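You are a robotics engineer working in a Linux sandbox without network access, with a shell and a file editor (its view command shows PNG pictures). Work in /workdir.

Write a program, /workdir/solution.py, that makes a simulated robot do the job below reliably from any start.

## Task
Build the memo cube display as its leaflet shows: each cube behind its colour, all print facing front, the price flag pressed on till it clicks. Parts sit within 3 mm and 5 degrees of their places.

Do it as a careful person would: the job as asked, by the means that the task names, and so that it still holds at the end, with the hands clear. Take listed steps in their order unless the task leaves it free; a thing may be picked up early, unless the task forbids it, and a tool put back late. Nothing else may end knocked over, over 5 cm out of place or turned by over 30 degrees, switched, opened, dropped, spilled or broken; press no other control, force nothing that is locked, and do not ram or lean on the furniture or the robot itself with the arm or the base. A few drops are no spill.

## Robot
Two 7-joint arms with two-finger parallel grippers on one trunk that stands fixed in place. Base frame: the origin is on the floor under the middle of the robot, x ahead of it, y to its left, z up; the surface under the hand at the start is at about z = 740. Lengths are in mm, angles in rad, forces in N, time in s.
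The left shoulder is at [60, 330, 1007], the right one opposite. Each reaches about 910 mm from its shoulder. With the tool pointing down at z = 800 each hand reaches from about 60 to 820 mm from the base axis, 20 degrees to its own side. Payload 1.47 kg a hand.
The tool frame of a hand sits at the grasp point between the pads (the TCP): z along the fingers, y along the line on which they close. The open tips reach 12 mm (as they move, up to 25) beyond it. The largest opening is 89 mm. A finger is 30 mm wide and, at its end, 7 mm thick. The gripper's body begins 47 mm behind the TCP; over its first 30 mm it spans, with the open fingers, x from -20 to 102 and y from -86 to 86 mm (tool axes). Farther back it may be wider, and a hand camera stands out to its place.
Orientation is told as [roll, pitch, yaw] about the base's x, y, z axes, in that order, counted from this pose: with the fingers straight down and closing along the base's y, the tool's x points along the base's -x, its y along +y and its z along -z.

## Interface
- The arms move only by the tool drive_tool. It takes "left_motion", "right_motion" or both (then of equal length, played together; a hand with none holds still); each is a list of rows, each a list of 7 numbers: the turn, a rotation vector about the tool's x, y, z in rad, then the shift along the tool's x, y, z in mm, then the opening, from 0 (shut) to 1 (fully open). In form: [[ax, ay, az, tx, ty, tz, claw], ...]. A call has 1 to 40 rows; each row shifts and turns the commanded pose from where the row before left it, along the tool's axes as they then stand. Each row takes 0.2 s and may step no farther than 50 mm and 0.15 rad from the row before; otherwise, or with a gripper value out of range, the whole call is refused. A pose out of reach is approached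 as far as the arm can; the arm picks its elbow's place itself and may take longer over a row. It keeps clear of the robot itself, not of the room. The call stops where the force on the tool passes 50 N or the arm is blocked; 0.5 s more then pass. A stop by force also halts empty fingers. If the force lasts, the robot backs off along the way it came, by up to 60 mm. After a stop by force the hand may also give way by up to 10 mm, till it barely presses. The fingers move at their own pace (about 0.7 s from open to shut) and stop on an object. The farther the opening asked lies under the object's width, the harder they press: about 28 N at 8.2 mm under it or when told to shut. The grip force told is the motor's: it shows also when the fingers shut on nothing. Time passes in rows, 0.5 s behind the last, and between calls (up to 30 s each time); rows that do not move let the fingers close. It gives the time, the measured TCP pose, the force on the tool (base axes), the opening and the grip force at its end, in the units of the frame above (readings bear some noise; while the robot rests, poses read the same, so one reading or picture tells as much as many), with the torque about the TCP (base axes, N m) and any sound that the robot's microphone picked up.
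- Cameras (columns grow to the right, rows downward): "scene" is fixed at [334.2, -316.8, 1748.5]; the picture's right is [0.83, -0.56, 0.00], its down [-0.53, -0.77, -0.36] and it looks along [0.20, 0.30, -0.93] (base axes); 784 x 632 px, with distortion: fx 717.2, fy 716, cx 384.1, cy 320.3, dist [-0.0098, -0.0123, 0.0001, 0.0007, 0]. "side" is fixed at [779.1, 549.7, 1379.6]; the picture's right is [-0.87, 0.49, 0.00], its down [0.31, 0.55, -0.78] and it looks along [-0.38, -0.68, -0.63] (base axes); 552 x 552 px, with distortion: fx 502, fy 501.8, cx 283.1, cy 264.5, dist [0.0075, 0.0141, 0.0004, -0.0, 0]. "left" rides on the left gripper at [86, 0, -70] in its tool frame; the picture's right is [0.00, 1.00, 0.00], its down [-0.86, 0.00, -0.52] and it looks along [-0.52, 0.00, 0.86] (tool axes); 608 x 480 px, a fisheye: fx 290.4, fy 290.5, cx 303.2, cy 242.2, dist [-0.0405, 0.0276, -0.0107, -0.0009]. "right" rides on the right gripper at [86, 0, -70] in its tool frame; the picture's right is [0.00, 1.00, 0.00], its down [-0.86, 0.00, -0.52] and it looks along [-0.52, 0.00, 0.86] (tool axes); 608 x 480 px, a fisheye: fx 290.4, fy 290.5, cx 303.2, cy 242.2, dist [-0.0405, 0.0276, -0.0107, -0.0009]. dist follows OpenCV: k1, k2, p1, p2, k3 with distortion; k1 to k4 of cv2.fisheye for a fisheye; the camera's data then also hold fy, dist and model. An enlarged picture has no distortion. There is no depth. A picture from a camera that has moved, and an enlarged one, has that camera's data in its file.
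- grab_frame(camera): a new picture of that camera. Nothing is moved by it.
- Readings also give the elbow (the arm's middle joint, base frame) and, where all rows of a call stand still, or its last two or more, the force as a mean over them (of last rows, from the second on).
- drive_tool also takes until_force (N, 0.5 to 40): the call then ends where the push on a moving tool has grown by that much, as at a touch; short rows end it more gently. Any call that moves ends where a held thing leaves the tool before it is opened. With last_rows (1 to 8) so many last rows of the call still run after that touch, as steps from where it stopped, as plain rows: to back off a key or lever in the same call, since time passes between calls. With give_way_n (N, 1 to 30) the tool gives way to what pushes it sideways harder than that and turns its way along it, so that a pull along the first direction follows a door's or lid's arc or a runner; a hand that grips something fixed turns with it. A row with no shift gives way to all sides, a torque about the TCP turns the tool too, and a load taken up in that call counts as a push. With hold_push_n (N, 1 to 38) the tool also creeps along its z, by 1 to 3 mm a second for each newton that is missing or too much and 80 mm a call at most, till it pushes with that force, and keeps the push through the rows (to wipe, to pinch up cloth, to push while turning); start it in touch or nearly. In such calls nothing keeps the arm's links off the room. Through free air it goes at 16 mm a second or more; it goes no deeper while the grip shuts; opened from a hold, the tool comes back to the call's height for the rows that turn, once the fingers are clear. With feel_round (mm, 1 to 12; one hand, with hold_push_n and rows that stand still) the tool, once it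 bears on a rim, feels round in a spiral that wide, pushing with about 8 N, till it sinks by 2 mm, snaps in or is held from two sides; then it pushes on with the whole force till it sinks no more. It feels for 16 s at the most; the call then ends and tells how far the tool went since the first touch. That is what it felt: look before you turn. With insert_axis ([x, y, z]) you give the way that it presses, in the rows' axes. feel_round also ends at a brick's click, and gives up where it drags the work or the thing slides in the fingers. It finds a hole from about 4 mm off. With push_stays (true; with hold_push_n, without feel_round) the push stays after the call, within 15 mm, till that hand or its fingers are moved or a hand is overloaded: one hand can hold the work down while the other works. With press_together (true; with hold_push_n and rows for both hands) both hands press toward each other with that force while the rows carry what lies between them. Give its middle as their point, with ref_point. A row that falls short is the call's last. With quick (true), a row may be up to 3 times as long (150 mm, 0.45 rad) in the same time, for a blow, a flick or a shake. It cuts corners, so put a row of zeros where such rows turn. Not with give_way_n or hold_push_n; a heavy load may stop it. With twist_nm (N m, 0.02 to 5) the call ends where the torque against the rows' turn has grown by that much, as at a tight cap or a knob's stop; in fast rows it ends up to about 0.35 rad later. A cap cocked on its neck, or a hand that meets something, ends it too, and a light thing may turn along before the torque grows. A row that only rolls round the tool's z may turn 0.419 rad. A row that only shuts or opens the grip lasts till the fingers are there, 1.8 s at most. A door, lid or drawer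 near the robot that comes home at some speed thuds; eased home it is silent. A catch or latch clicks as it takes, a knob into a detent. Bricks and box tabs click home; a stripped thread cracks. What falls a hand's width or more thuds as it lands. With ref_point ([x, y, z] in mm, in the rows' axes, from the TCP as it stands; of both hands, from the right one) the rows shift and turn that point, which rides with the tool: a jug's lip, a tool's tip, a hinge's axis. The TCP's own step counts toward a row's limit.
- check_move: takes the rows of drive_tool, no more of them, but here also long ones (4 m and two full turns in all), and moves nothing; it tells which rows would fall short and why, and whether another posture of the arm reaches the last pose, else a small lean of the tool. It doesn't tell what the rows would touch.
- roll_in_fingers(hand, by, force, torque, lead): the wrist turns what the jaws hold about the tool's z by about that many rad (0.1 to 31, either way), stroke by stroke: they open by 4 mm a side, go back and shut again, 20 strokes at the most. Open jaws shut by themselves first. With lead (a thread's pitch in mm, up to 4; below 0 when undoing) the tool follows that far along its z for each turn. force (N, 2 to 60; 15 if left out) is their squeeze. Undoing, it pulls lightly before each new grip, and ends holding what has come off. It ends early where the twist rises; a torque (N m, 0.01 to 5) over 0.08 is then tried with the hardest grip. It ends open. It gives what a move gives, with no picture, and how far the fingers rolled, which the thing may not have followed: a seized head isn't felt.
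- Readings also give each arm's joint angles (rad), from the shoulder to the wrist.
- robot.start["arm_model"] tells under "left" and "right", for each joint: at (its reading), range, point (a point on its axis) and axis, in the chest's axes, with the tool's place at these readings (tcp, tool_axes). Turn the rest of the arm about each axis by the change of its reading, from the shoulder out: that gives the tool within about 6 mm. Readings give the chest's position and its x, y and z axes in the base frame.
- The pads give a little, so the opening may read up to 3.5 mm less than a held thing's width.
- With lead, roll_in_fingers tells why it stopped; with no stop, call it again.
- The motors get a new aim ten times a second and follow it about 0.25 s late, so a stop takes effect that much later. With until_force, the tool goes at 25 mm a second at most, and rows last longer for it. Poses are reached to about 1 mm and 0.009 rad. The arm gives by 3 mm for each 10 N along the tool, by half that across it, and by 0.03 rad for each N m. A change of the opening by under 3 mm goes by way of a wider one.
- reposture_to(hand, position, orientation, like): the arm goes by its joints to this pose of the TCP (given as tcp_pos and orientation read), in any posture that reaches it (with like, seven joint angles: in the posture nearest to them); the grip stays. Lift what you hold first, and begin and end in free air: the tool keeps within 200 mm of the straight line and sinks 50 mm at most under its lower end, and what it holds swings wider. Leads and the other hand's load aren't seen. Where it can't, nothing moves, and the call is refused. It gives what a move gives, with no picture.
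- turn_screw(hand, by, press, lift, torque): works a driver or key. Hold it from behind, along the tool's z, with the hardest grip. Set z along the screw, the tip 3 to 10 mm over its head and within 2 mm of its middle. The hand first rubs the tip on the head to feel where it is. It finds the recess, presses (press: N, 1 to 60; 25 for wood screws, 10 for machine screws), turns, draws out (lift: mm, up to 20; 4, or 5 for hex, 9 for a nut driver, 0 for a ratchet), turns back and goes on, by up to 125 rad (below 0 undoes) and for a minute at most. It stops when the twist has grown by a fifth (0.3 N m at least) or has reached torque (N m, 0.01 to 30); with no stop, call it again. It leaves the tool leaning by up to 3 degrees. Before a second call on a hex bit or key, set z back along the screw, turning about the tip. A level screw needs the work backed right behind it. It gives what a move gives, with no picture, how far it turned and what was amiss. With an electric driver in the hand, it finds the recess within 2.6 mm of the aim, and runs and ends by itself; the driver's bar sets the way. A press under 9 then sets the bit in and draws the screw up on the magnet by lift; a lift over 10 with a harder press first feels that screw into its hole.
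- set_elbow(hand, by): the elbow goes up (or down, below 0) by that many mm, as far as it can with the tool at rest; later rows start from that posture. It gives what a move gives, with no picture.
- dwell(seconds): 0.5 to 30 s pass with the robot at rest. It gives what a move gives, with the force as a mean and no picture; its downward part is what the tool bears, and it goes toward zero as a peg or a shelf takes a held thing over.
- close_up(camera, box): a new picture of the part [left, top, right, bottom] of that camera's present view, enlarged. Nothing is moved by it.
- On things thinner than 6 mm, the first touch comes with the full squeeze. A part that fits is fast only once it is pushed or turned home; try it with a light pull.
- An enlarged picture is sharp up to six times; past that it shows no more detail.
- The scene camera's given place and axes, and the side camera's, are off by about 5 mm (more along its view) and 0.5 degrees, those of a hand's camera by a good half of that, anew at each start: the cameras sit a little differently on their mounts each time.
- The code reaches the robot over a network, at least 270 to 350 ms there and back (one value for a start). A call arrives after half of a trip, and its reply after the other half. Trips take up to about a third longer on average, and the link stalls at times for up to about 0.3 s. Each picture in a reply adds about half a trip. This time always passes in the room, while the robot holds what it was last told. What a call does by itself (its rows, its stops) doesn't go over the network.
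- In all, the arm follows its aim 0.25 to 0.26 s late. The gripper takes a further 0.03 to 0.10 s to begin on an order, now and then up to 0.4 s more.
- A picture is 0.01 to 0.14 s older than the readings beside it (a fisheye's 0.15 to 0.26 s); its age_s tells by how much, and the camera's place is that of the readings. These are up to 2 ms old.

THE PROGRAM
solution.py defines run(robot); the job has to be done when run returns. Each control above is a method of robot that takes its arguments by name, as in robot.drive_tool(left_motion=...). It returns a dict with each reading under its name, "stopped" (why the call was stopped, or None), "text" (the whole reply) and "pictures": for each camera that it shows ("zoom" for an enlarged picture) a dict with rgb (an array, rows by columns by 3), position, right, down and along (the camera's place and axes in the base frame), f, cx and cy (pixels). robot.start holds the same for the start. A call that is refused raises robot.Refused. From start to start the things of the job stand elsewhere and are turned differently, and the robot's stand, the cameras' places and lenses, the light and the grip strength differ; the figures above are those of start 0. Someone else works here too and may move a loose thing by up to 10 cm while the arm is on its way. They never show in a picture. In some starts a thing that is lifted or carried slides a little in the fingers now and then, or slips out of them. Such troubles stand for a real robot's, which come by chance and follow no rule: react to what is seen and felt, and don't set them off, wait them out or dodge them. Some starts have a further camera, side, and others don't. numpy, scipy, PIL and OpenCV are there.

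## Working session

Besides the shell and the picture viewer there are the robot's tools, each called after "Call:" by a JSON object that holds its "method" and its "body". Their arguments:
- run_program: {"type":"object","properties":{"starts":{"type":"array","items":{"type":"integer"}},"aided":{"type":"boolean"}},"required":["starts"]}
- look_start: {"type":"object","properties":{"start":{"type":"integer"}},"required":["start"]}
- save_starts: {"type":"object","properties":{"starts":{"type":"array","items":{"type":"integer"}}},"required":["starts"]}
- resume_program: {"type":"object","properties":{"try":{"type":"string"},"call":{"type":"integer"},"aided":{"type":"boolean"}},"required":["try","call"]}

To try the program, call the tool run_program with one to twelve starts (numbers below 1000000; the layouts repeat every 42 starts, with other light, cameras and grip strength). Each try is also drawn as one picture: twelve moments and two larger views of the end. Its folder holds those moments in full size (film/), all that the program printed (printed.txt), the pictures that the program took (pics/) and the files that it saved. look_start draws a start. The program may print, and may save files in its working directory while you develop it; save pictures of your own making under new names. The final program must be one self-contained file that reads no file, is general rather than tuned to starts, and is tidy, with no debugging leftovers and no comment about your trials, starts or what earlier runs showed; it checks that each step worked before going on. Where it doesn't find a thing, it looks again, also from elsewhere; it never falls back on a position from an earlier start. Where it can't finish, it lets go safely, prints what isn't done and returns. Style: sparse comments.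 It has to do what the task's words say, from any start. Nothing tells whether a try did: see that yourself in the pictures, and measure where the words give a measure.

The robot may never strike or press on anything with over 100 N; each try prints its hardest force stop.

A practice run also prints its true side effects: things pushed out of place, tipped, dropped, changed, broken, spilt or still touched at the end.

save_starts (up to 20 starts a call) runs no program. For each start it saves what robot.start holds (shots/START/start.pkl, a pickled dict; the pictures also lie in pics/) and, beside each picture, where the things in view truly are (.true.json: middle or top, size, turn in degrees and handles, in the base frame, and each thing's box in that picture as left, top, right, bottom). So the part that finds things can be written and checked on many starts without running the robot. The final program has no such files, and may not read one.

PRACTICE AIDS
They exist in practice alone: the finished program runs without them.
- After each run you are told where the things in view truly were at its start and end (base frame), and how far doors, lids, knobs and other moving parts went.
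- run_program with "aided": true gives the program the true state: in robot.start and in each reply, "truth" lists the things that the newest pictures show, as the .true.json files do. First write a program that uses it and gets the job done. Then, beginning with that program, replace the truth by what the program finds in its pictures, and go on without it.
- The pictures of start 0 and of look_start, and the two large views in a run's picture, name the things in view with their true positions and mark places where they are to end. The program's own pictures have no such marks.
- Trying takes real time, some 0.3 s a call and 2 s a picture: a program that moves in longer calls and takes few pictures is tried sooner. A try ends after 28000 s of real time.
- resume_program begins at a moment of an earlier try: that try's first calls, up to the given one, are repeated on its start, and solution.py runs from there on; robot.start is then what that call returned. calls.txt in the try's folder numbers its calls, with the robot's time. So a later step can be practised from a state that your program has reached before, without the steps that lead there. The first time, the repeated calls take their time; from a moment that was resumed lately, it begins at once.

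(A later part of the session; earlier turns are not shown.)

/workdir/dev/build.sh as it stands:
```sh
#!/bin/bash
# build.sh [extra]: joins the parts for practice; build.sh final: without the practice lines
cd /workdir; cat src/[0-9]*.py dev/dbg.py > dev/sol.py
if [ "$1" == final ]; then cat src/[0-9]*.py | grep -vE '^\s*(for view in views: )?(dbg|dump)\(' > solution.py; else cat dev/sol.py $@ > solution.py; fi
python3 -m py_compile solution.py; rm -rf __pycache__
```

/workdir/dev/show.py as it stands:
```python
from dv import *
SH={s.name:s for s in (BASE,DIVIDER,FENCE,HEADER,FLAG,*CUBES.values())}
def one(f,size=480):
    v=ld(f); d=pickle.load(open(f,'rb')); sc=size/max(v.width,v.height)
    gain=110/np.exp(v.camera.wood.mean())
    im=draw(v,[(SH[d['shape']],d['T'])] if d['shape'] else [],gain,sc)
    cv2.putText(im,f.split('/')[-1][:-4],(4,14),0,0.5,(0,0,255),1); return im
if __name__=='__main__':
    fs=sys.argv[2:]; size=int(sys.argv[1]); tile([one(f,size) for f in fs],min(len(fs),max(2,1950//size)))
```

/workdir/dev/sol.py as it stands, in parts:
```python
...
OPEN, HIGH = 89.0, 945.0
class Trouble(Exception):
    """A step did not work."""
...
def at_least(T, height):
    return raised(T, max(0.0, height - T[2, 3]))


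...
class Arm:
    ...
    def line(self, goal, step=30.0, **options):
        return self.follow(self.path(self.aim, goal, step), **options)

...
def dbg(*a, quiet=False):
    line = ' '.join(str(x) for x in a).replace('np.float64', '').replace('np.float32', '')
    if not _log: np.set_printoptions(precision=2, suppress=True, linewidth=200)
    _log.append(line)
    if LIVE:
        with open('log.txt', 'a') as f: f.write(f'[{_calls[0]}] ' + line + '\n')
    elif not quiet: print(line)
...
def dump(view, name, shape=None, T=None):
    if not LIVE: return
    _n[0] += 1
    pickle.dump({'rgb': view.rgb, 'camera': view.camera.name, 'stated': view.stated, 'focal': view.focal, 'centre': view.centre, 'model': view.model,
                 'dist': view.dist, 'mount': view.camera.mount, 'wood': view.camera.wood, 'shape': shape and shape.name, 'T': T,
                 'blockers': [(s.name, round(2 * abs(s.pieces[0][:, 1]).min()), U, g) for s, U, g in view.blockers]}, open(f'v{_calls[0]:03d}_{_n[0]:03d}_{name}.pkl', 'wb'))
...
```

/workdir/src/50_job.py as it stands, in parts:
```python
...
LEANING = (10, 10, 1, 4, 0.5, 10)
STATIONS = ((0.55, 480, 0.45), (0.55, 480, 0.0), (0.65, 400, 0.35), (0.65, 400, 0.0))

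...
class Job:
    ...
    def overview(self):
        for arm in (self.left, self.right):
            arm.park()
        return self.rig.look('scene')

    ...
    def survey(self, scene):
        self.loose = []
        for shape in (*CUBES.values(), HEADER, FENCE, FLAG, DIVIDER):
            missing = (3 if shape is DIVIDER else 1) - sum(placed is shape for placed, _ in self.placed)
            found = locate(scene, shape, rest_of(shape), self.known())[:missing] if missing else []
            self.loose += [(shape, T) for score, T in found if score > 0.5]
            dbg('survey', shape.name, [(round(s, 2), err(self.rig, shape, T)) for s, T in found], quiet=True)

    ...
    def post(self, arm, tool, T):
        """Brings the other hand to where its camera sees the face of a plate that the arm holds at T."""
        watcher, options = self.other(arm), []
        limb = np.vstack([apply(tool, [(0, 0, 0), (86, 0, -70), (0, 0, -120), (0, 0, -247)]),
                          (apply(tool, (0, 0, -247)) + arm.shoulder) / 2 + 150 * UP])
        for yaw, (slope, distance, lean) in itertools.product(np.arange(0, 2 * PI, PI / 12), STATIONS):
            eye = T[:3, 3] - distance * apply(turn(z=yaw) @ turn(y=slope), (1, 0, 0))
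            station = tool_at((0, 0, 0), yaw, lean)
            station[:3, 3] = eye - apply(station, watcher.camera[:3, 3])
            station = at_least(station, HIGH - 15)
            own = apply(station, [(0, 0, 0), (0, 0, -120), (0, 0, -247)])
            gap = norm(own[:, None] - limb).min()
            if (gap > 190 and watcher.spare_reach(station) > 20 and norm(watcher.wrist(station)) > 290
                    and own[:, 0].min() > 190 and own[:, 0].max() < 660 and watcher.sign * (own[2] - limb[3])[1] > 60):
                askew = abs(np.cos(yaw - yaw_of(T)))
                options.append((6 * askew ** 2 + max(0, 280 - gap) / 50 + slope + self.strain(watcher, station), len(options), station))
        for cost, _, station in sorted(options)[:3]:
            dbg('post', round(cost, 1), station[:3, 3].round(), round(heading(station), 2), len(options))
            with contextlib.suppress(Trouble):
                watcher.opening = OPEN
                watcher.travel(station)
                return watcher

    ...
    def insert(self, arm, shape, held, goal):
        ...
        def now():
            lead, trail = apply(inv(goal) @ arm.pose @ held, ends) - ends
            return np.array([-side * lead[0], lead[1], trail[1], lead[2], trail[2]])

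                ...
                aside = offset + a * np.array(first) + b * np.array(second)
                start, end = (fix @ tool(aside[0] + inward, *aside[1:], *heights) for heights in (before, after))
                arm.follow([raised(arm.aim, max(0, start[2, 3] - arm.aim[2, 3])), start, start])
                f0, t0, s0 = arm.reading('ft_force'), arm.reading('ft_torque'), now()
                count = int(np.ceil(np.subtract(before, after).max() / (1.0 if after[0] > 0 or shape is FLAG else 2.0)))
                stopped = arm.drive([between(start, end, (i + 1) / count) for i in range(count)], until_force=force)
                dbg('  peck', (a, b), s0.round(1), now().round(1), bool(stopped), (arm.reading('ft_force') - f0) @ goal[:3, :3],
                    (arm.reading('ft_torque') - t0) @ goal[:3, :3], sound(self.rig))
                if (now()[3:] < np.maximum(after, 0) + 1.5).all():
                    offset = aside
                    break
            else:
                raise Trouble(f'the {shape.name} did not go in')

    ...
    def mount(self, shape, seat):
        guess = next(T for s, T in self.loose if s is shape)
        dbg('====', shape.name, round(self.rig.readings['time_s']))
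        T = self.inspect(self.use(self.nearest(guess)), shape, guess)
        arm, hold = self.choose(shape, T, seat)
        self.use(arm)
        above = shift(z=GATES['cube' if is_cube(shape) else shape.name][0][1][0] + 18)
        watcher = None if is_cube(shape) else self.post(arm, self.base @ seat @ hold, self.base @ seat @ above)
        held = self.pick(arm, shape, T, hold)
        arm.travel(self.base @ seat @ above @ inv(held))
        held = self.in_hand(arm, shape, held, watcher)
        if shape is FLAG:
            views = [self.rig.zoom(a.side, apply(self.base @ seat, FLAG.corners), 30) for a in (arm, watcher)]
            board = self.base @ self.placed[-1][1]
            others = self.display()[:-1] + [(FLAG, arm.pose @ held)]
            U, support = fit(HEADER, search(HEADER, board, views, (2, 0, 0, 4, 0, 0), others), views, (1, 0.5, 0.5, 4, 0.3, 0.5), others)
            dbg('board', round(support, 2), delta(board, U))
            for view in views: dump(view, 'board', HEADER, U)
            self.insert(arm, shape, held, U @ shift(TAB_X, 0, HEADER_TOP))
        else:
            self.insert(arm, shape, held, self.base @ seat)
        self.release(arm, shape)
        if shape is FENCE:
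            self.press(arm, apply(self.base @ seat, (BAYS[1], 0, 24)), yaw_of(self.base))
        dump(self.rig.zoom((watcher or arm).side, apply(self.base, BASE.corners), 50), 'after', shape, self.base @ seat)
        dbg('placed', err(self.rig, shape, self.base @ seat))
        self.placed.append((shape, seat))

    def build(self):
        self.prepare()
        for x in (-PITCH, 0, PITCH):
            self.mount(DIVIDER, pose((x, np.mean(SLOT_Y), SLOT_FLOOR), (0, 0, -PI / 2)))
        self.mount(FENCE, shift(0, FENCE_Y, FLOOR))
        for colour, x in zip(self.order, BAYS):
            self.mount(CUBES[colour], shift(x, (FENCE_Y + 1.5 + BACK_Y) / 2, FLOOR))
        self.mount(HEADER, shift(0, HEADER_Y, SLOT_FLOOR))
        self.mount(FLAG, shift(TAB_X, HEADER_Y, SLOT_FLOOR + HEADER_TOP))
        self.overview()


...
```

View /workdir/out/a.png

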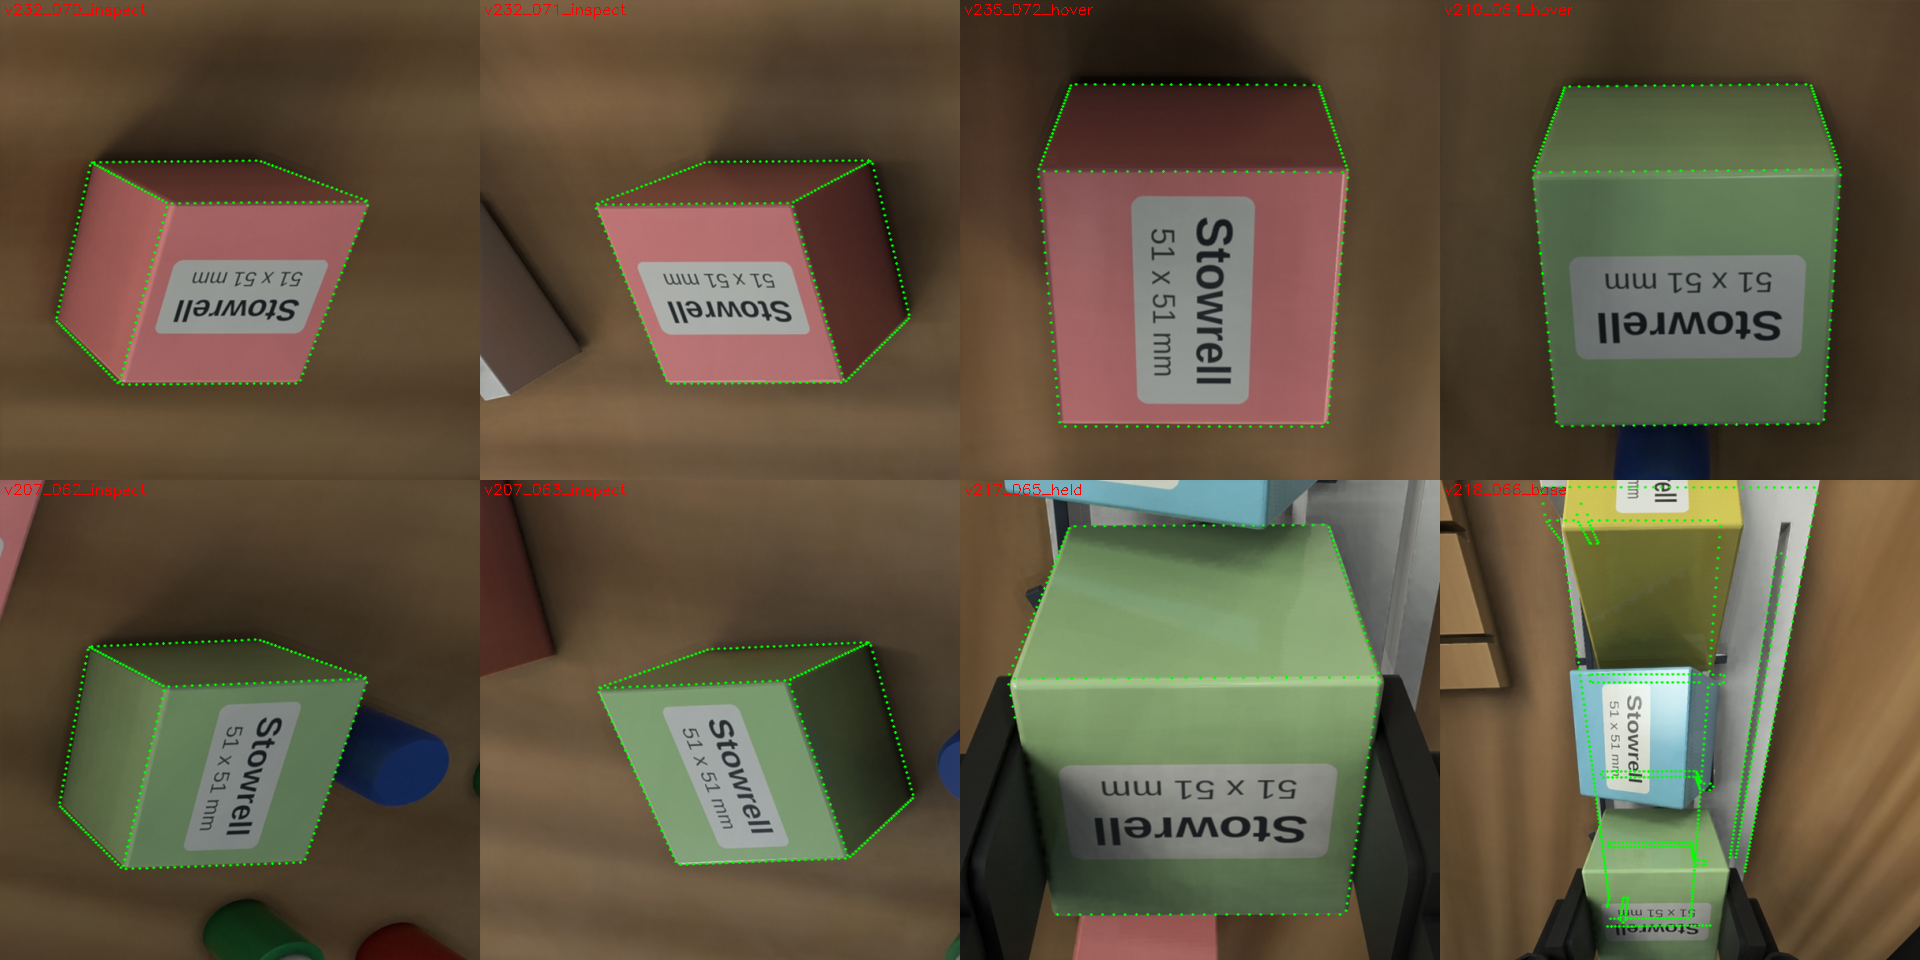

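```bash
cd /workdir && shopt -s nullglob && python3 dev/show.py 480 runs/012_start0/v0[4-7]*{check,base,held,after}.pkl runs/012_start0/v1[6-8]*{check,base,held,after}.pkl | tail -3; dev/lg 012_start0 >/dev/null; grep -n "post" runs/012_start0/log.txt
```

```text
43:[39] post 0.6 [ 435.  143. 1021.] -1.31 25
76:[80] post 0.6 [ 420.  197. 1021.] -1.31 26
107:[121] post 0.6 [ 408.  250. 1022.] -1.31 28
```

View /workdir/out/a.png

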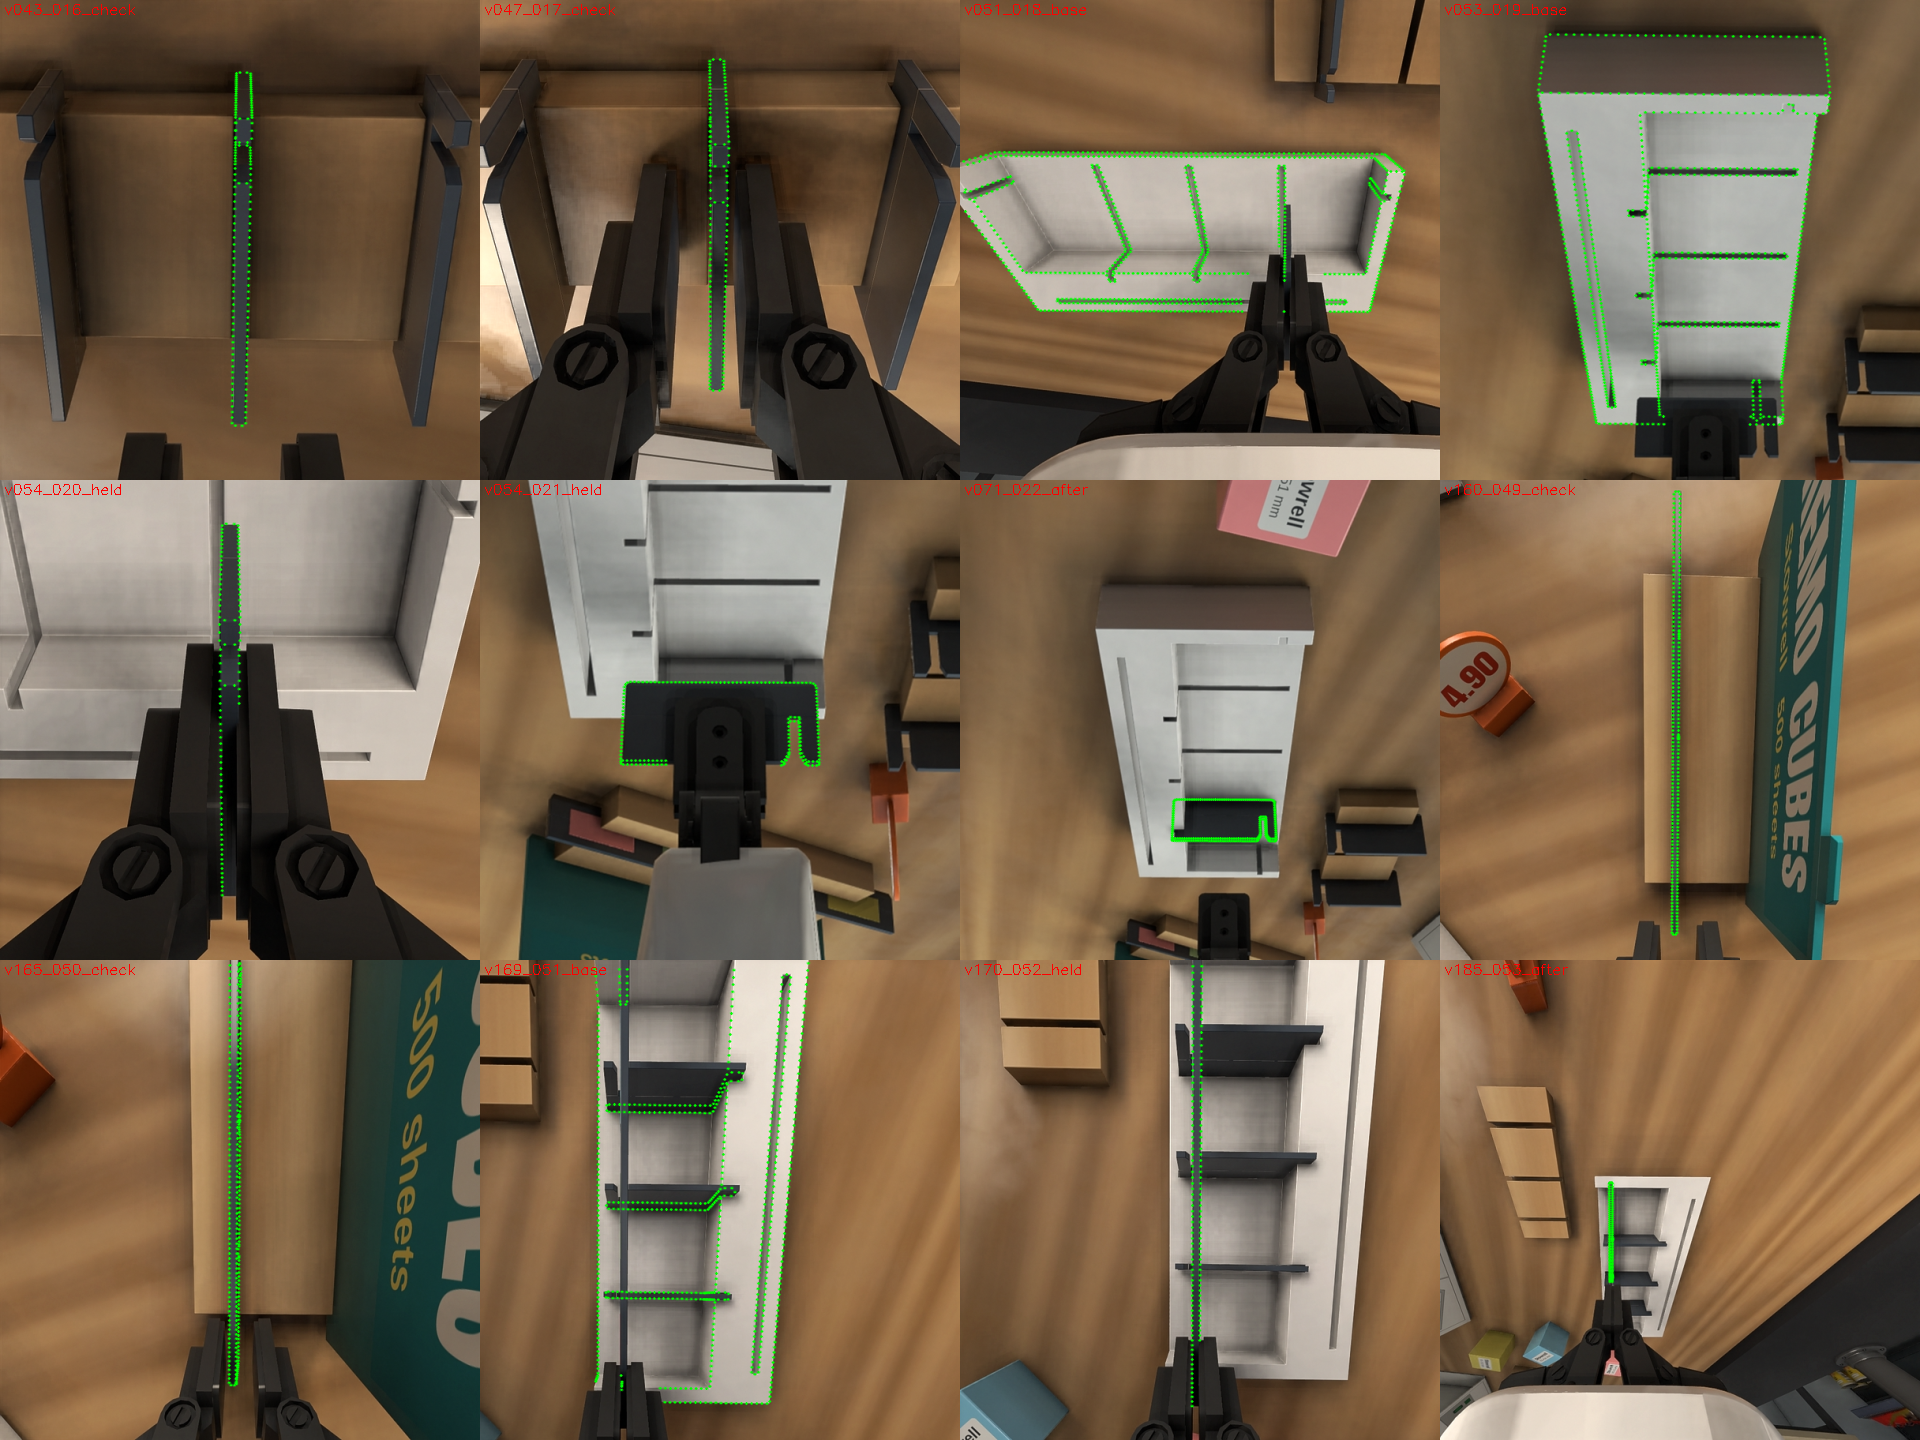

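```bash
cd /workdir && python3 - <<'E'
p='src/50_job.py'; s=open(p).read()
s=s.replace("STATIONS = ((0.55, 480, 0.45), (0.55, 480, 0.0), (0.65, 400, 0.35), (0.65, 400, 0.0))",
"STATIONS = ((0.45, 620, 0.5), (0.45, 620, 0.15), (0.55, 480, 0.45), (0.55, 480, 0.0), (0.65, 400, 0.35), (0.65, 400, 0.0))")
s=s.replace("+ max(0, 280 - gap) / 50 + slope +","+ max(0, 280 - gap) / 50 + distance / 400 +")
s=s.replace("if (now()[3:] < np.maximum(after, 0) + 1.5).all():","if not stopped or now()[3:].mean() < np.maximum(after, 0).mean() + 2:")
s=s.replace('''        guess = next(T for s, T in self.loose if s is shape)
''','''        guess = next((T for s, T in self.loose if s is shape), None)
        if guess is None:
            raise Trouble(f'the {shape.name} was not found')
''')
s=s.replace('''    def build(self):
''','''    def recover(self):
        for arm in (self.left, self.right):
            if arm.load:
                raise Trouble('stuck')
            arm.line(at_least(arm.aim, HIGH - 40), 20.0)
        scene = self.overview()
        dump(scene, 'scene')
        self.survey(scene)

    def step(self, shape, seat):
        for _ in range(3):
            try:
                return self.mount(shape, seat)
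            except Trouble as trouble:
                print(trouble)
                dbg('TROUBLE', trouble)
                self.recover()
        raise Trouble(f'the {shape.name} is not in place')

    def build(self):
''')
a=s.index('    def build(self)')
s=s[:a]+s[a:].replace('self.mount(','self.step(')
open(p,'w').write(s)
E
dev/build.sh
```

```text
(no output)
```

Call:
{"method": "run_program", "body": {"starts": [0,3,5,9], "aided": true}}

```text
start 0: the program ran to its end; ended at 725 s after 367 calls; force stops 0; side effects: none; picture: runs/013_start0/film.png
truly, at the start (base frame, mm): display base middle [488.0, -96.0, 757.0], turned 104.0 degrees; divider middle [621.0, -138.0, 762.0], turned -77.0 degrees; divider middle [630.0, -177.0, 762.0], turned -77.0 degrees; divider middle [639.0, -216.0, 762.0], turned -77.0 degrees; front fence middle [581.0, -393.0, 758.0], turned 159.0 degrees; header board middle [565.0, -435.0, 808.0], turned 159.0 degrees; memo cube middle [710.0, 145.0, 765.0], turned 85.0 degrees; memo cube middle [606.0, 95.0, 765.0], turned -124.0 degrees; memo cube middle [510.0, 209.0, 765.0], turned 12.0 degrees; memo cube middle [474.0, 107.0, 765.0], turned -90.0 degrees; price flag middle [637.0, -303.0, 772.0], turned -69.0 degrees; marker cap middle [505.0, 270.0, 756.0], turned -90.0 degrees; board holder middle [572.0, -415.0, 749.0], turned 159.0 degrees; nib holder middle [575.0, 270.0, 766.0], turned -90.0 degrees; divider holder middle [630.0, -177.0, 748.0], turned -77.0 degrees; marker cap middle [505.0, 330.0, 756.0], turned -90.0 degrees
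truly, at the end (base frame, mm): display base middle [488.0, -96.0, 757.0], turned 104.0 degrees; divider middle [486.0, -39.0, 764.0], turned 104.0 degrees; divider middle [513.0, -147.0, 764.0], turned 104.0 degrees; divider middle [499.0, -93.0, 764.0], turned 104.0 degrees; front fence middle [525.0, -87.0, 763.0], turned 104.0 degrees; header board middle [565.0, -434.0, 808.0], turned 159.0 degrees; memo cube middle [519.0, -174.0, 776.0], turned 104.0 degrees; memo cube middle [505.0, -120.0, 776.0], turned 104.0 degrees; memo cube middle [491.0, -66.0, 776.0], turned 104.0 degrees; memo cube middle [478.0, -14.0, 776.0], turned 104.0 degrees; price flag middle [637.0, -303.0, 772.0], turned -69.0 degrees; marker cap middle [505.0, 390.0, 756.0], turned -90.0 degrees; marker block middle [540.0, 550.0, 757.0], turned -90.0 degrees; marker cap middle [505.0, 330.0, 756.0], turned -90.0 degrees; nib holder middle [575.0, 390.0, 766.0], turned -90.0 degrees; board holder middle [572.0, -416.0, 749.0], turned 159.0 degrees
the hand met something on its way to the header
the hand met something on its way to the header
the hand met something on its way to the header
not finished: the header is not in place
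calls 367 cpu 40

start 3: the program ran to its end; ended at 348 s after 162 calls; force stops 0; side effects: none; picture: runs/013_start3/film.png
truly, at the start (base frame, mm): display base middle [476.0, -144.0, 757.0], turned -6.0 degrees; divider middle [554.0, 54.0, 762.0], turned -89.0 degrees; divider middle [555.0, 14.0, 762.0], turned -89.0 degrees; divider middle [555.0, -26.0, 762.0], turned -89.0 degrees; front fence middle [518.0, -378.0, 758.0], turned -146.0 degrees; header board middle [543.0, -416.0, 808.0], turned -146.0 degrees; memo cube middle [610.0, 176.0, 765.0], turned -99.0 degrees; memo cube middle [640.0, 26.0, 765.0], turned -80.0 degrees; memo cube middle [460.0, 162.0, 765.0], turned -87.0 degrees; memo cube middle [379.0, 47.0, 765.0], turned -118.0 degrees; price flag middle [467.0, -257.0, 772.0], turned -113.0 degrees; board holder middle [531.0, -398.0, 749.0], turned -146.0 degrees; divider holder middle [554.0, 14.0, 748.0], turned -89.0 degrees; marker cap middle [505.0, 270.0, 756.0], turned -90.0 degrees; nib holder middle [575.0, 270.0, 766.0], turned -90.0 degrees; marker cap middle [505.0, 330.0, 756.0], turned -90.0 degrees
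truly, at the end (base frame, mm): display base middle [476.0, -144.0, 757.0], turned -6.0 degrees; divider middle [419.0, -149.0, 764.0], turned -6.0 degrees; divider middle [475.0, -155.0, 764.0], turned -6.0 degrees; divider middle [530.0, -162.0, 764.0], turned -6.0 degrees; front fence middle [518.0, -378.0, 758.0], turned -146.0 degrees; header board middle [543.0, -416.0, 808.0], turned -146.0 degrees; memo cube middle [610.0, 176.0, 765.0], turned -99.0 degrees; memo cube middle [640.0, 26.0, 765.0], turned -80.0 degrees; memo cube middle [460.0, 162.0, 765.0], turned -87.0 degrees; memo cube middle [379.0, 47.0, 765.0], turned -118.0 degrees; price flag middle [467.0, -257.0, 772.0], turned -113.0 degrees; marker cap middle [505.0, 390.0, 756.0], turned -90.0 degrees; marker block middle [540.0, 550.0, 757.0], turned -90.0 degrees; board holder middle [531.0, -398.0, 749.0], turned -146.0 degrees; marker cap middle [505.0, 330.0, 756.0], turned -90.0 degrees; nib holder middle [575.0, 390.0, 766.0], turned -90.0 degrees
the fence is not where it was
the fence is not where it was
the fence is not where it was
not finished: the fence is not in place
calls 162 cpu 40

start 5: the program ran to its end; ended at 344 s after 150 calls; force stops 0; side effects: none; picture: runs/013_start5/film.png
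truly, at the start (base frame, mm): display base middle [405.0, -174.0, 757.0], turned -73.0 degrees; divider middle [666.0, -58.0, 762.0], turned -89.0 degrees; divider middle [667.0, -98.0, 762.0], turned -89.0 degrees; divider middle [667.0, -138.0, 762.0], turned -89.0 degrees; front fence middle [656.0, -365.0, 758.0], turned -174.0 degrees; header board middle [661.0, -410.0, 808.0], turned -174.0 degrees; memo cube middle [690.0, 133.0, 765.0], turned -113.0 degrees; memo cube middle [609.0, 28.0, 765.0], turned -101.0 degrees; memo cube middle [545.0, 166.0, 765.0], turned 35.0 degrees; memo cube middle [529.0, 3.0, 765.0], turned 23.0 degrees; price flag middle [572.0, -148.0, 772.0], turned 78.0 degrees; marker cap middle [505.0, 270.0, 756.0], turned -90.0 degrees; board holder middle [658.0, -388.0, 749.0], turned -174.0 degrees; nib holder middle [575.0, 270.0, 766.0], turned -90.0 degrees; marker cap middle [505.0, 330.0, 756.0], turned -90.0 degrees; ink cartridge middle [665.0, 285.0, 803.0], turned -90.0 degrees
truly, at the end (base frame, mm): display base middle [405.0, -174.0, 757.0], turned -73.0 degrees; divider middle [377.0, -124.0, 764.0], turned -73.0 degrees; divider middle [393.0, -178.0, 764.0], turned -73.0 degrees; divider middle [668.0, -144.0, 762.0], turned -89.0 degrees; front fence middle [656.0, -365.0, 758.0], turned -174.0 degrees; header board middle [661.0, -410.0, 808.0], turned -174.0 degrees; memo cube middle [690.0, 133.0, 765.0], turned -113.0 degrees; memo cube middle [609.0, 28.0, 765.0], turned -101.0 degrees; memo cube middle [545.0, 166.0, 765.0], turned 35.0 degrees; memo cube middle [529.0, 3.0, 765.0], turned 23.0 degrees; price flag middle [572.0, -148.0, 772.0], turned 78.0 degrees; marker block middle [540.0,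 550.0, 757.0], turned -90.0 degrees; marker cap middle [505.0, 390.0, 756.0], turned -90.0 degrees; marker cap middle [505.0, 330.0, 756.0], turned -90.0 degrees; nib holder middle [575.0, 390.0, 766.0], turned -90.0 degrees
the divider has moved
the divider has moved
the divider has moved
not finished: the divider is not in place
calls 150 cpu 37

start 9: the program ran to its end; ended at 352 s after 166 calls; force stops 0; side effects: none; picture: runs/013_start9/film.png
truly, at the start (base frame, mm): display base middle [560.0, 1.0, 757.0], turned -92.0 degrees; divider middle [722.0, -14.0, 762.0], turned -79.0 degrees; divider middle [729.0, -53.0, 762.0], turned -79.0 degrees; divider middle [737.0, -93.0, 762.0], turned -79.0 degrees; front fence middle [660.0, -265.0, 758.0], turned 178.0 degrees; header board middle [659.0, -311.0, 808.0], turned 178.0 degrees; memo cube middle [688.0, 288.0, 765.0], turned 42.0 degrees; memo cube middle [705.0, 152.0, 765.0], turned -44.0 degrees; memo cube middle [434.0, 167.0, 765.0], turned -69.0 degrees; memo cube middle [610.0, 181.0, 765.0], turned -77.0 degrees; price flag middle [578.0, -203.0, 772.0], turned -54.0 degrees; board holder middle [659.0, -289.0, 749.0], turned 178.0 degrees; marker cap middle [555.0, 370.0, 756.0], turned -90.0 degrees; divider holder middle [729.0, -53.0, 748.0], turned -79.0 degrees
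truly, at the end (base frame, mm): display base middle [560.0, 1.0, 757.0], turned -92.0 degrees; divider middle [551.0, 56.0, 764.0], turned -91.0 degrees; divider middle [549.0, 1.0, 764.0], turned -91.0 degrees; divider middle [547.0, -55.0, 764.0], turned -91.0 degrees; front fence middle [660.0, -265.0, 758.0], turned 178.0 degrees; header board middle [659.0, -311.0, 808.0], turned 178.0 degrees; memo cube middle [688.0, 288.0, 765.0], turned 42.0 degrees; memo cube middle [705.0, 152.0, 765.0], turned -44.0 degrees; memo cube middle [434.0, 167.0, 765.0], turned -69.0 degrees; memo cube middle [610.0, 181.0, 765.0], turned -77.0 degrees; price flag middle [578.0, -203.0, 772.0], turned -54.0 degrees; marker cap middle [555.0, 490.0, 756.0], turned -90.0 degrees; marker cap middle [555.0, 430.0, 756.0], turned -90.0 degrees; marker cap middle [555.0, 370.0, 756.0], turned -90.0 degrees
the fence is not where it was
the fence is not where it was
the fence is not where it was
not finished: the fence is not in place
calls 166 cpu 46
```

```bash
cd /workdir; dev/lg 013_start0 | awk '/==== fence/{f=1} f'; echo; dev/lg 013_start3 | grep -E "peck|in hand|TROUB|post|====|base|check"; grep -E "survey fence|near fence" runs/013_start{3,9}/log.txt | cut -c1-250
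```

```text
[144] ==== fence 290
[152] facing fence [0.4 0.2]
[152] inspect fence 0.87 err [-0.2, -0.9, -0.0] -0 tilt 0
[152] patches (0, 1, 2, 3) [[0.2, 1.04, 0.63, 0.85], [0.74, 0.11, 0.32, 0.68], [0.25, 0.59, 0.18, 0.66], [0.78, 0.95, 0.8, 0.18]]
[153] options [((7.5), 'r', [109.0, 0.0, 36.0], (-0.0)), ((7.9), 'r', [113.0, 0.0, 36.0], (-0.0)), ((8.0), 'r', [111.0, 0.0, 35.0], (-0.0))]
[153] post 6.1 [ 644.  359. 1009.] -1.83 7
[157] check 0.92 [0.78 0.17 0.  ] [-0.01  0.    0.08]
[162] check 0.99 [ 0.17 -0.05  0.02] [0.   0.   0.04]
[163] grip 2.9 25.4 [-0.8  0.3  0.3] [ 1.37 -0.84 -0.46] [ 0.18 -0.11 -0.16]
[166] base right 0.92 [-0.18  0.24  0.21] [0.01 0.05 0.  ]
[168] base left 0.88 [ 1.45 -1.44 -0.38] [-0.07 -0.14 -0.08]
[169] in hand 0.92 [-1.96  2.09  0.85] [ 0.61 -0.15  0.07] err [-1.8, -1.5, 0.9] -0 tilt 0
[175]   peck (0, 0) [ 1.2  0.2 -0.3 26.  35.9] [ 1.6  0.2 -0.3 21.5 31.4] False [-0.85 -0.51 -0.7 ] [-0.01 -0.01  0.01] 
[177]   peck (0, 0) [ 1.2  0.3 -0.3 18.7 25.9] [ 0.5  0.9  0.3 17.5 22.4] True [0.7  0.34 0.4 ] [ 0.01 -0.01  0.01] 
[182] press -0.9 [-0.2 -0.1  1.9]
[184] placed err [-1.2, -1.4, 0.2] -0 tilt 0
[184] ==== yellow cube 366
[191] facing yellow cube [0.47 0.12 0.11 0.11]
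[191] inspect yellow cube 0.84 err [-0.7, -0.5, -0.9] -0 tilt 0
[192] options [((3.0), 'l', [0.0, 0.0, 51.0], (3.1)), ((3.3), 'l', [3.0, 0.0, 52.0], (-0.0)), ((3.6), 'l', [0.0, 0.0, 51.0], (-0.0))]
[194] check 0.85 [-1.59  0.19 -0.11] [ 0.38 -0.34  0.14]
[198] check 0.83 [-0.29  0.3   0.01] [ 0.05 -0.13  0.49]
[199] grip 50.9 28.0 [-0.9 -0.3 -0.2] [ 0.49  0.98 -0.31] [-0.11 -0.    0.3 ]
[202] base left 0.92 [-0.43 -0.36  0.03] [ 0.   -0.02  0.09]
[203] in hand 0.96 [-0.81 -0.49  0.14] [-0.08  0.29 -0.28] err [-0.7, -2.5, -1.1] -0 tilt 0
[209]   peck (0, 0) [-0.6 -0.7 -0.4 32.4 32.4] [-0.  -1.2 -0.9 25.5 25.5] False [-0.27 -1.48  0.1 ] [-0.04  0.02 -0.02] 
[211]   peck (0, 0) [ 0.  -1.3 -1.  25.6 25.6] [ 0.2 -1.  -0.7 19.8 19.8] False [-0.39  0.51  0.3 ] [0.02 0.03 0.01] 
[213]   peck (0, 0) [ 0.3 -0.8 -0.5 19.9 19.9] [ 0.1 -1.3 -1.  -0.9 -0.9] False [0.63 0.05 2.1 ] [ 0.07 -0.02 -0.01] 
[216] placed err [-1.5, -2.4, 0.3] 0 tilt 0
[216] ==== blue cube 427
[222] facing blue cube [0.1  0.46 0.11 0.11]
[222] inspect blue cube 0.76 err [-1.4, -1.4, -0.7] -0 tilt 0
[223] options [((1.4), 'l', [0.0, 0.0, 51.0], (3.1)), ((2.2), 'l', [0.0, 0.0, 51.0], (-0.0)), ((2.2), 'l', [0.0, 0.0, 57.0], (-0.0))]
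[226] check 1.0 [-1.04  0.23 -0.68] [0.24 0.35 0.19]
[232] check 0.97 [-0.29 -0.02  0.59] [0.02 0.2  0.  ]
[233] grip 50.8 27.8 [-0.3 -0.5  0.4] [0.27 0.84 0.03] [ 0.    0.11 -0.19]
[236] base left 0.81 [ 0.06  0.1  -0.17] [0.   0.02 0.51]
[237] in hand 0.98 [ 0.35 -0.53 -0.07] [-0.03 -0.82  0.59] err [-0.3, -2.4, -0.9] 0 tilt 0
[241]   peck (0, 0) [-0.2  0.   0.2 33.1 32.9] [-0.7  0.7  0.9 26.7 26.5] False [-0.68 -0.24 -0.2 ] [-0.03  0.04  0.02] 
[243]   peck (0, 0) [-0.7  0.6  0.8 26.8 26.7] [-0.4  0.2  0.4 20.3 20.1] False [ 0.12 -0.34 -0.3 ] [ 0.   -0.02 -0.  ] 
[245]   peck (0, 0) [-0.3 -0.   0.2 20.5 20.3] [ 0.1 -0.   0.2 -1.  -1.2] False [-1.02 -0.35  1.1 ] [ 0.03 -0.04  0.01] 
[248] placed err [-0.9, -2.2, 0.1] 1 tilt 0
[248] ==== green cube 484
[254] facing green cube [0.46 0.11 0.11 0.1 ]
[254] inspect green cube 0.77 err [-0.4, -0.6, -0.6] -1 tilt 0
[255] options [((4.3), 'l', [0.0, 0.0, 57.0], (3.1)), ((4.6), 'l', [0.0, 0.0, 62.0], (3.1)), ((4.9), 'l', [0.0, 0.0, 51.0], (-0.0))]
[257] check 0.99 [-1.28 -0.89 -0.89] [-0.22  0.43  0.01]
[261] check 0.99 [-0.78  0.62  0.18] [-0.03  0.26  0.09]
[262] grip 50.7 27.8 [0.4 0.4 0.1] [-1.39 -0.79 -1.2 ] [-0.17  0.11  0.14]
[265] base left 0.84 [ 0.26 -0.    0.33] [-0.04 -0.05 -0.56]
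[266] in hand 0.92 [-1.59 -0.92  1.19] [-0.13  0.32 -0.25] err [-0.7, -2.6, -1.3] 0 tilt 0
[271]   peck (0, 0) [ 0.  -0.2 -0.2 31.3 31.2] [-0.2  0.2  0.1 25.7 25.6] False [-0.29 -1.16  0.4 ] [ 0.03 -0.01  0.01] 
[273]   peck (0, 0) [-0.2  0.2  0.1 25.3 25.2] [ 0.1  0.1 -0.  19.  18.9] False [-0.68 -0.24  0.6 ] [-0.01  0.01 -0.01] 
[275]   peck (0, 0) [ 0.1 -0.  -0.1 19.1 19. ] [ 0.3 -0.3 -0.3 -0.5 -0.6] False [-0.66  1.91  3.1 ] [ 0.04  0.12 -0.02] 
[278] placed err [-0.6, -2.2, 0.4] 0 tilt 0
[278] ==== pink cube 534
[285] facing pink cube [0.11 0.11 0.1  0.46]
[285] inspect pink cube 0.57 err [0.3, -0.8, 0.0] 1 tilt 0
[286] options [((0.7), 'l', [0.0, 0.0, 51.0], (-0.0)), ((0.7), 'l', [0.0, 0.0, 51.0], (3.1)), ((1.5), 'l', [0.0, 0.0, 57.0], (-0.0))]
[288] check 0.78 [ 1.79 -0.48 -0.95] [-0.18 -0.14 -0.26]
[292] check 0.84 [ 0.43 -0.44  0.17] [-0.12 -0.05 -0.08]
[293] grip 50.6 27.9 [-0.3  0.9 -0.1] [ 1.17 -0.11  0.02] [0.17 0.17 0.02]
[296] base left 0.96 [0.26 0.18 0.09] [-0.02  0.03 -0.04]
[297] in hand 0.99 [-0.37 -0.5   0.74] [-0.14  0.97 -0.03] err [-1.4, -0.6, -1.0] -0 tilt 0
[300]   peck (0, 0) [ 0.   0.2  0.  32.4 32.2] [-0.7 -0.3 -0.4 25.8 25.6] False [-0.82  0.   -1.4 ] [-0.05  0.08  0.04] 
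[302]   peck (0, 0) [-0.8 -0.2 -0.4 25.9 25.7] [-0.4 -0.1 -0.3 19.7 19.5] False [-0.12  0.34 -1.5 ] [-0.01 -0.02 -0.01] 
[304]   peck (0, 0) [-0.4 -0.1 -0.3 20.  19.8] [-0.3 -0.1 -0.3  0.1 -0.1] True [ 0.63 -1.19  2.5 ] [0.06 0.06 0.  ] 
[307] placed err [-1.3, 0.1, 0.4] -0 tilt 0
[307] ==== header 593
[315] facing header [0.53 0.02]
[315] inspect header 0.82 err [-0.7, -1.6, 0.2] -0 tilt 3
[316] options [((0.0), 'r', [0.0, 0.0, 109.0], (-0.0)), ((2.8), 'r', [0.0, 0.0, 109.0], (3.1)), ((3.0), 'r', [4.0, 0.0, 111.0], (-0.0))]
[316] post 3.5 [611.  57. 968.] -2.36 32
[319] check 0.89 [ 0.3   0.   -0.01] [-0.03 -0.    0.08]
[321] TROUBLE the hand met something on its way to the header
[327] ==== header 638
[334] facing header [0.53 0.03]
[334] inspect header 0.9 err [-0.7, -0.9, 0.2] -0 tilt 4
[335] options [((0.0), 'r', [0.0, 0.0, 109.0], (-0.0)), ((2.9), 'r', [0.0, 0.0, 109.0], (3.1)), ((3.0), 'r', [4.0, 0.0, 111.0], (-0.0))]
[335] post 3.5 [611.  57. 968.] -2.36 32
[339] check 0.89 [-0.13  0.39 -0.01] [-0.02 -0.01  0.05]
[342] TROUBLE the hand met something on its way to the header
[347] ==== header 681
[354] facing header [0.52 0.03]
[354] inspect header 0.81 err [-1.1, -1.6, 0.2] -0 tilt 4
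[355] options [((0.0), 'r', [0.0, 0.0, 109.0], (-0.0)), ((2.7), 'r', [0.0, 0.0, 109.0], (3.1)), ((3.0), 'r', [4.0, 0.0, 111.0], (-0.0))]
[355] post 3.5 [611.  57. 968.] -2.36 32
[359] check 0.9 [ 0.31 -0.45 -0.01] [-0.26 -0.    0.06]
[361] TROUBLE the hand met something on its way to the header

[7] base tries [(0.36), (0.98)]
[19] base tries [(0.89), (0.35)]
[30] ==== divider 64
[38] post 1.9 [ 647. -209.  967.] 2.88 31
[42] check 0.97 [ 0.19  0.1  -0.05] [ 0.04  0.02 -0.06]
[46] check 0.99 [ 0.72 -0.16 -0.3 ] [0.25 0.08 0.09]
[50] base left 0.87 [-0.5  -0.27 -0.03] [-0.01 -0.03  0.35]
[52] base right 0.95 [ 0.8   0.58 -0.07] [-0.    0.02 -0.36]
[53] in hand 0.88 [-0.35 -0.44  0.36] [ 0.06  0.06 -0.32] err [1.0, -0.5, 0.6] 0 tilt 0
[57]   peck (0, 0) [ 3.3  0.3  0.8 29.3 29.4] [ 1.9  0.4  0.8 22.9 23. ] False [-0.34  0.36 -0.6 ] [0.07 0.02 0.04] 
[59]   peck (0, 0) [ 0.7  0.   0.5 22.8 22.9] [0.7 0.3 0.8 5.9 6. ] False [-0.57 -0.26 -0.4 ] [-0.02  0.01 -0.02] 
[61]   peck (0, 0) [0.6 0.4 0.9 5.7 5.8] [0.3 0.  0.4 2.2 2.3] True [ 0.44 -1.26  0.8 ] [ 0.01  0.04 -0.02] 
[63]   peck (0.8, 0) [ 0.7 -0.   0.5  4.4  4.5] [0.9 0.3 0.8 2.8 2.9] True [-0.55 -0.46 -0.6 ] [ 0.03 -0.08  0.  ] 
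[65]   peck (-0.8, 0) [-0.5  0.1  0.6  4.9  5. ] [-0.3 -0.2  0.3  0.8  0.9] True [-0.12  1.09  0.8 ] [ 0.04  0.06 -0.  ] 
[68] ==== divider 137
[76] post 2.5 [196.   6. 976.] -0.52 31
[80] check 0.87 [-0.33  0.26 -0.14] [-0.49  0.02  0.11]
[84] check 1.0 [ 0.52 -0.74 -0.3 ] [-0.84  0.07 -0.05]
[88] base right 0.82 [ 0.55 -0.09 -0.16] [-0.01  0.   -0.37]
[90] base left 0.88 [0.59 0.5  0.13] [-0.03 -0.05  0.39]
[91] in hand 0.9 [ 1.82  2.02 -0.06] [-0.12  0.39  0.38] err [1.3, -0.3, -0.5] 0 tilt 0
[97]   peck (0, 0) [ 1.8 -0.9 -0.8 28.5 28.8] [ 2.4  0.1  0.2 21.  21.3] False [ 0.13 -0.29  0.7 ] [-0.03  0.03 -0.  ] 
[99]   peck (0, 0) [ 0.7  0.4  0.5 21.1 21.4] [-0.  -0.3 -0.2  5.1  5.4] False [ 0.33 -0.27 -1.4 ] [-0.04  0.01  0.03] 
[101]   peck (0, 0) [-0.  -0.3 -0.2  5.1  5.4] [0.1 0.4 0.5 0.5 0.8] True [ 0.21 -0.08  0.4 ] [-0.    0.01 -0.02] 
[104] ==== divider 206
[113] post 2.7 [251.  -1. 976.] -0.52 29
[117] check 0.97 [ 0.19  0.24 -0.16] [-0.3   0.02  0.08]
[122] check 0.97 [ 0.04 -0.17  0.07] [-0.55  0.02 -0.03]
[126] base right 0.86 [-0.06 -0.08  0.13] [-0.03  0.02 -0.02]
[128] base left 0.91 [ 0.49  0.32 -0.05] [ 0.01 -0.03  0.41]
[129] in hand 0.9 [0.6  1.37 0.6 ] [0.18 0.44 0.07] err [1.7, -0.8, 0.4] -0 tilt 0
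[135]   peck (0, 0) [ 2.2  0.  -0.3 29.1 28.7] [ 1.3 -0.5 -0.8 21.7 21.3] False [-0.66  0.53 -0.3 ] [-0.03 -0.03  0.03] 
[137]   peck (0, 0) [ 0.9  0.1 -0.3 21.7 21.3] [ 0.8  0.2 -0.2  4.3  3.9] False [-0.34  0.36  1.  ] [ 0.03 -0.02 -0.01] 
[139]   peck (0, 0) [ 0.8  0.2 -0.2  4.2  3.8] [ 0.1  0.1 -0.3  0.6  0.2] True [-0.14  0.39  0.7 ] [0.01 0.01 0.06] 
[142] ==== fence 272
[145] TROUBLE the fence is not where it was
[149] ==== fence 295
[152] TROUBLE the fence is not where it was
[156] ==== fence 322
[158] TROUBLE the fence is not where it was
runs/013_start3/log.txt:[30] survey fence [(0.72, 'err [2.9, -0.3, 0.0] 179 tilt 0')]
runs/013_start3/log.txt:[145] near fence []
runs/013_start3/log.txt:[149] survey fence [(0.72, 'err [2.9, -0.3, 0.0] 179 tilt 0')]
runs/013_start3/log.txt:[152] near fence []
runs/013_start3/log.txt:[156] survey fence [(0.72, 'err [2.9, -0.3, 0.0] 179 tilt 0')]
runs/013_start3/log.txt:[158] near fence []
runs/013_start3/log.txt:[162] survey fence [(0.72, 'err [2.9, -0.3, 0.0] 179 tilt 0')]
runs/013_start9/log.txt:[30] survey fence [(0.65, 'err [169.3, 815.4, -0.0] -89 tilt 0')]
runs/013_start9/log.txt:[149] near fence []
runs/013_start9/log.txt:[153] survey fence [(0.64, 'err [170.9, 815.4, -0.0] -89 tilt 0')]
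runs/013_start9/log.txt:[156] near fence []
runs/013_start9/log.txt:[160] survey fence [(0.65, 'err [170.9, 815.4, -0.0] -89 tilt 0')]
runs/013_start9/log.txt:[162] near fence []
runs/013_start9/log.txt:[166] survey fence [(0.64, 'err [170.9, 815.4, -0.0] -89 tilt 0')]
```

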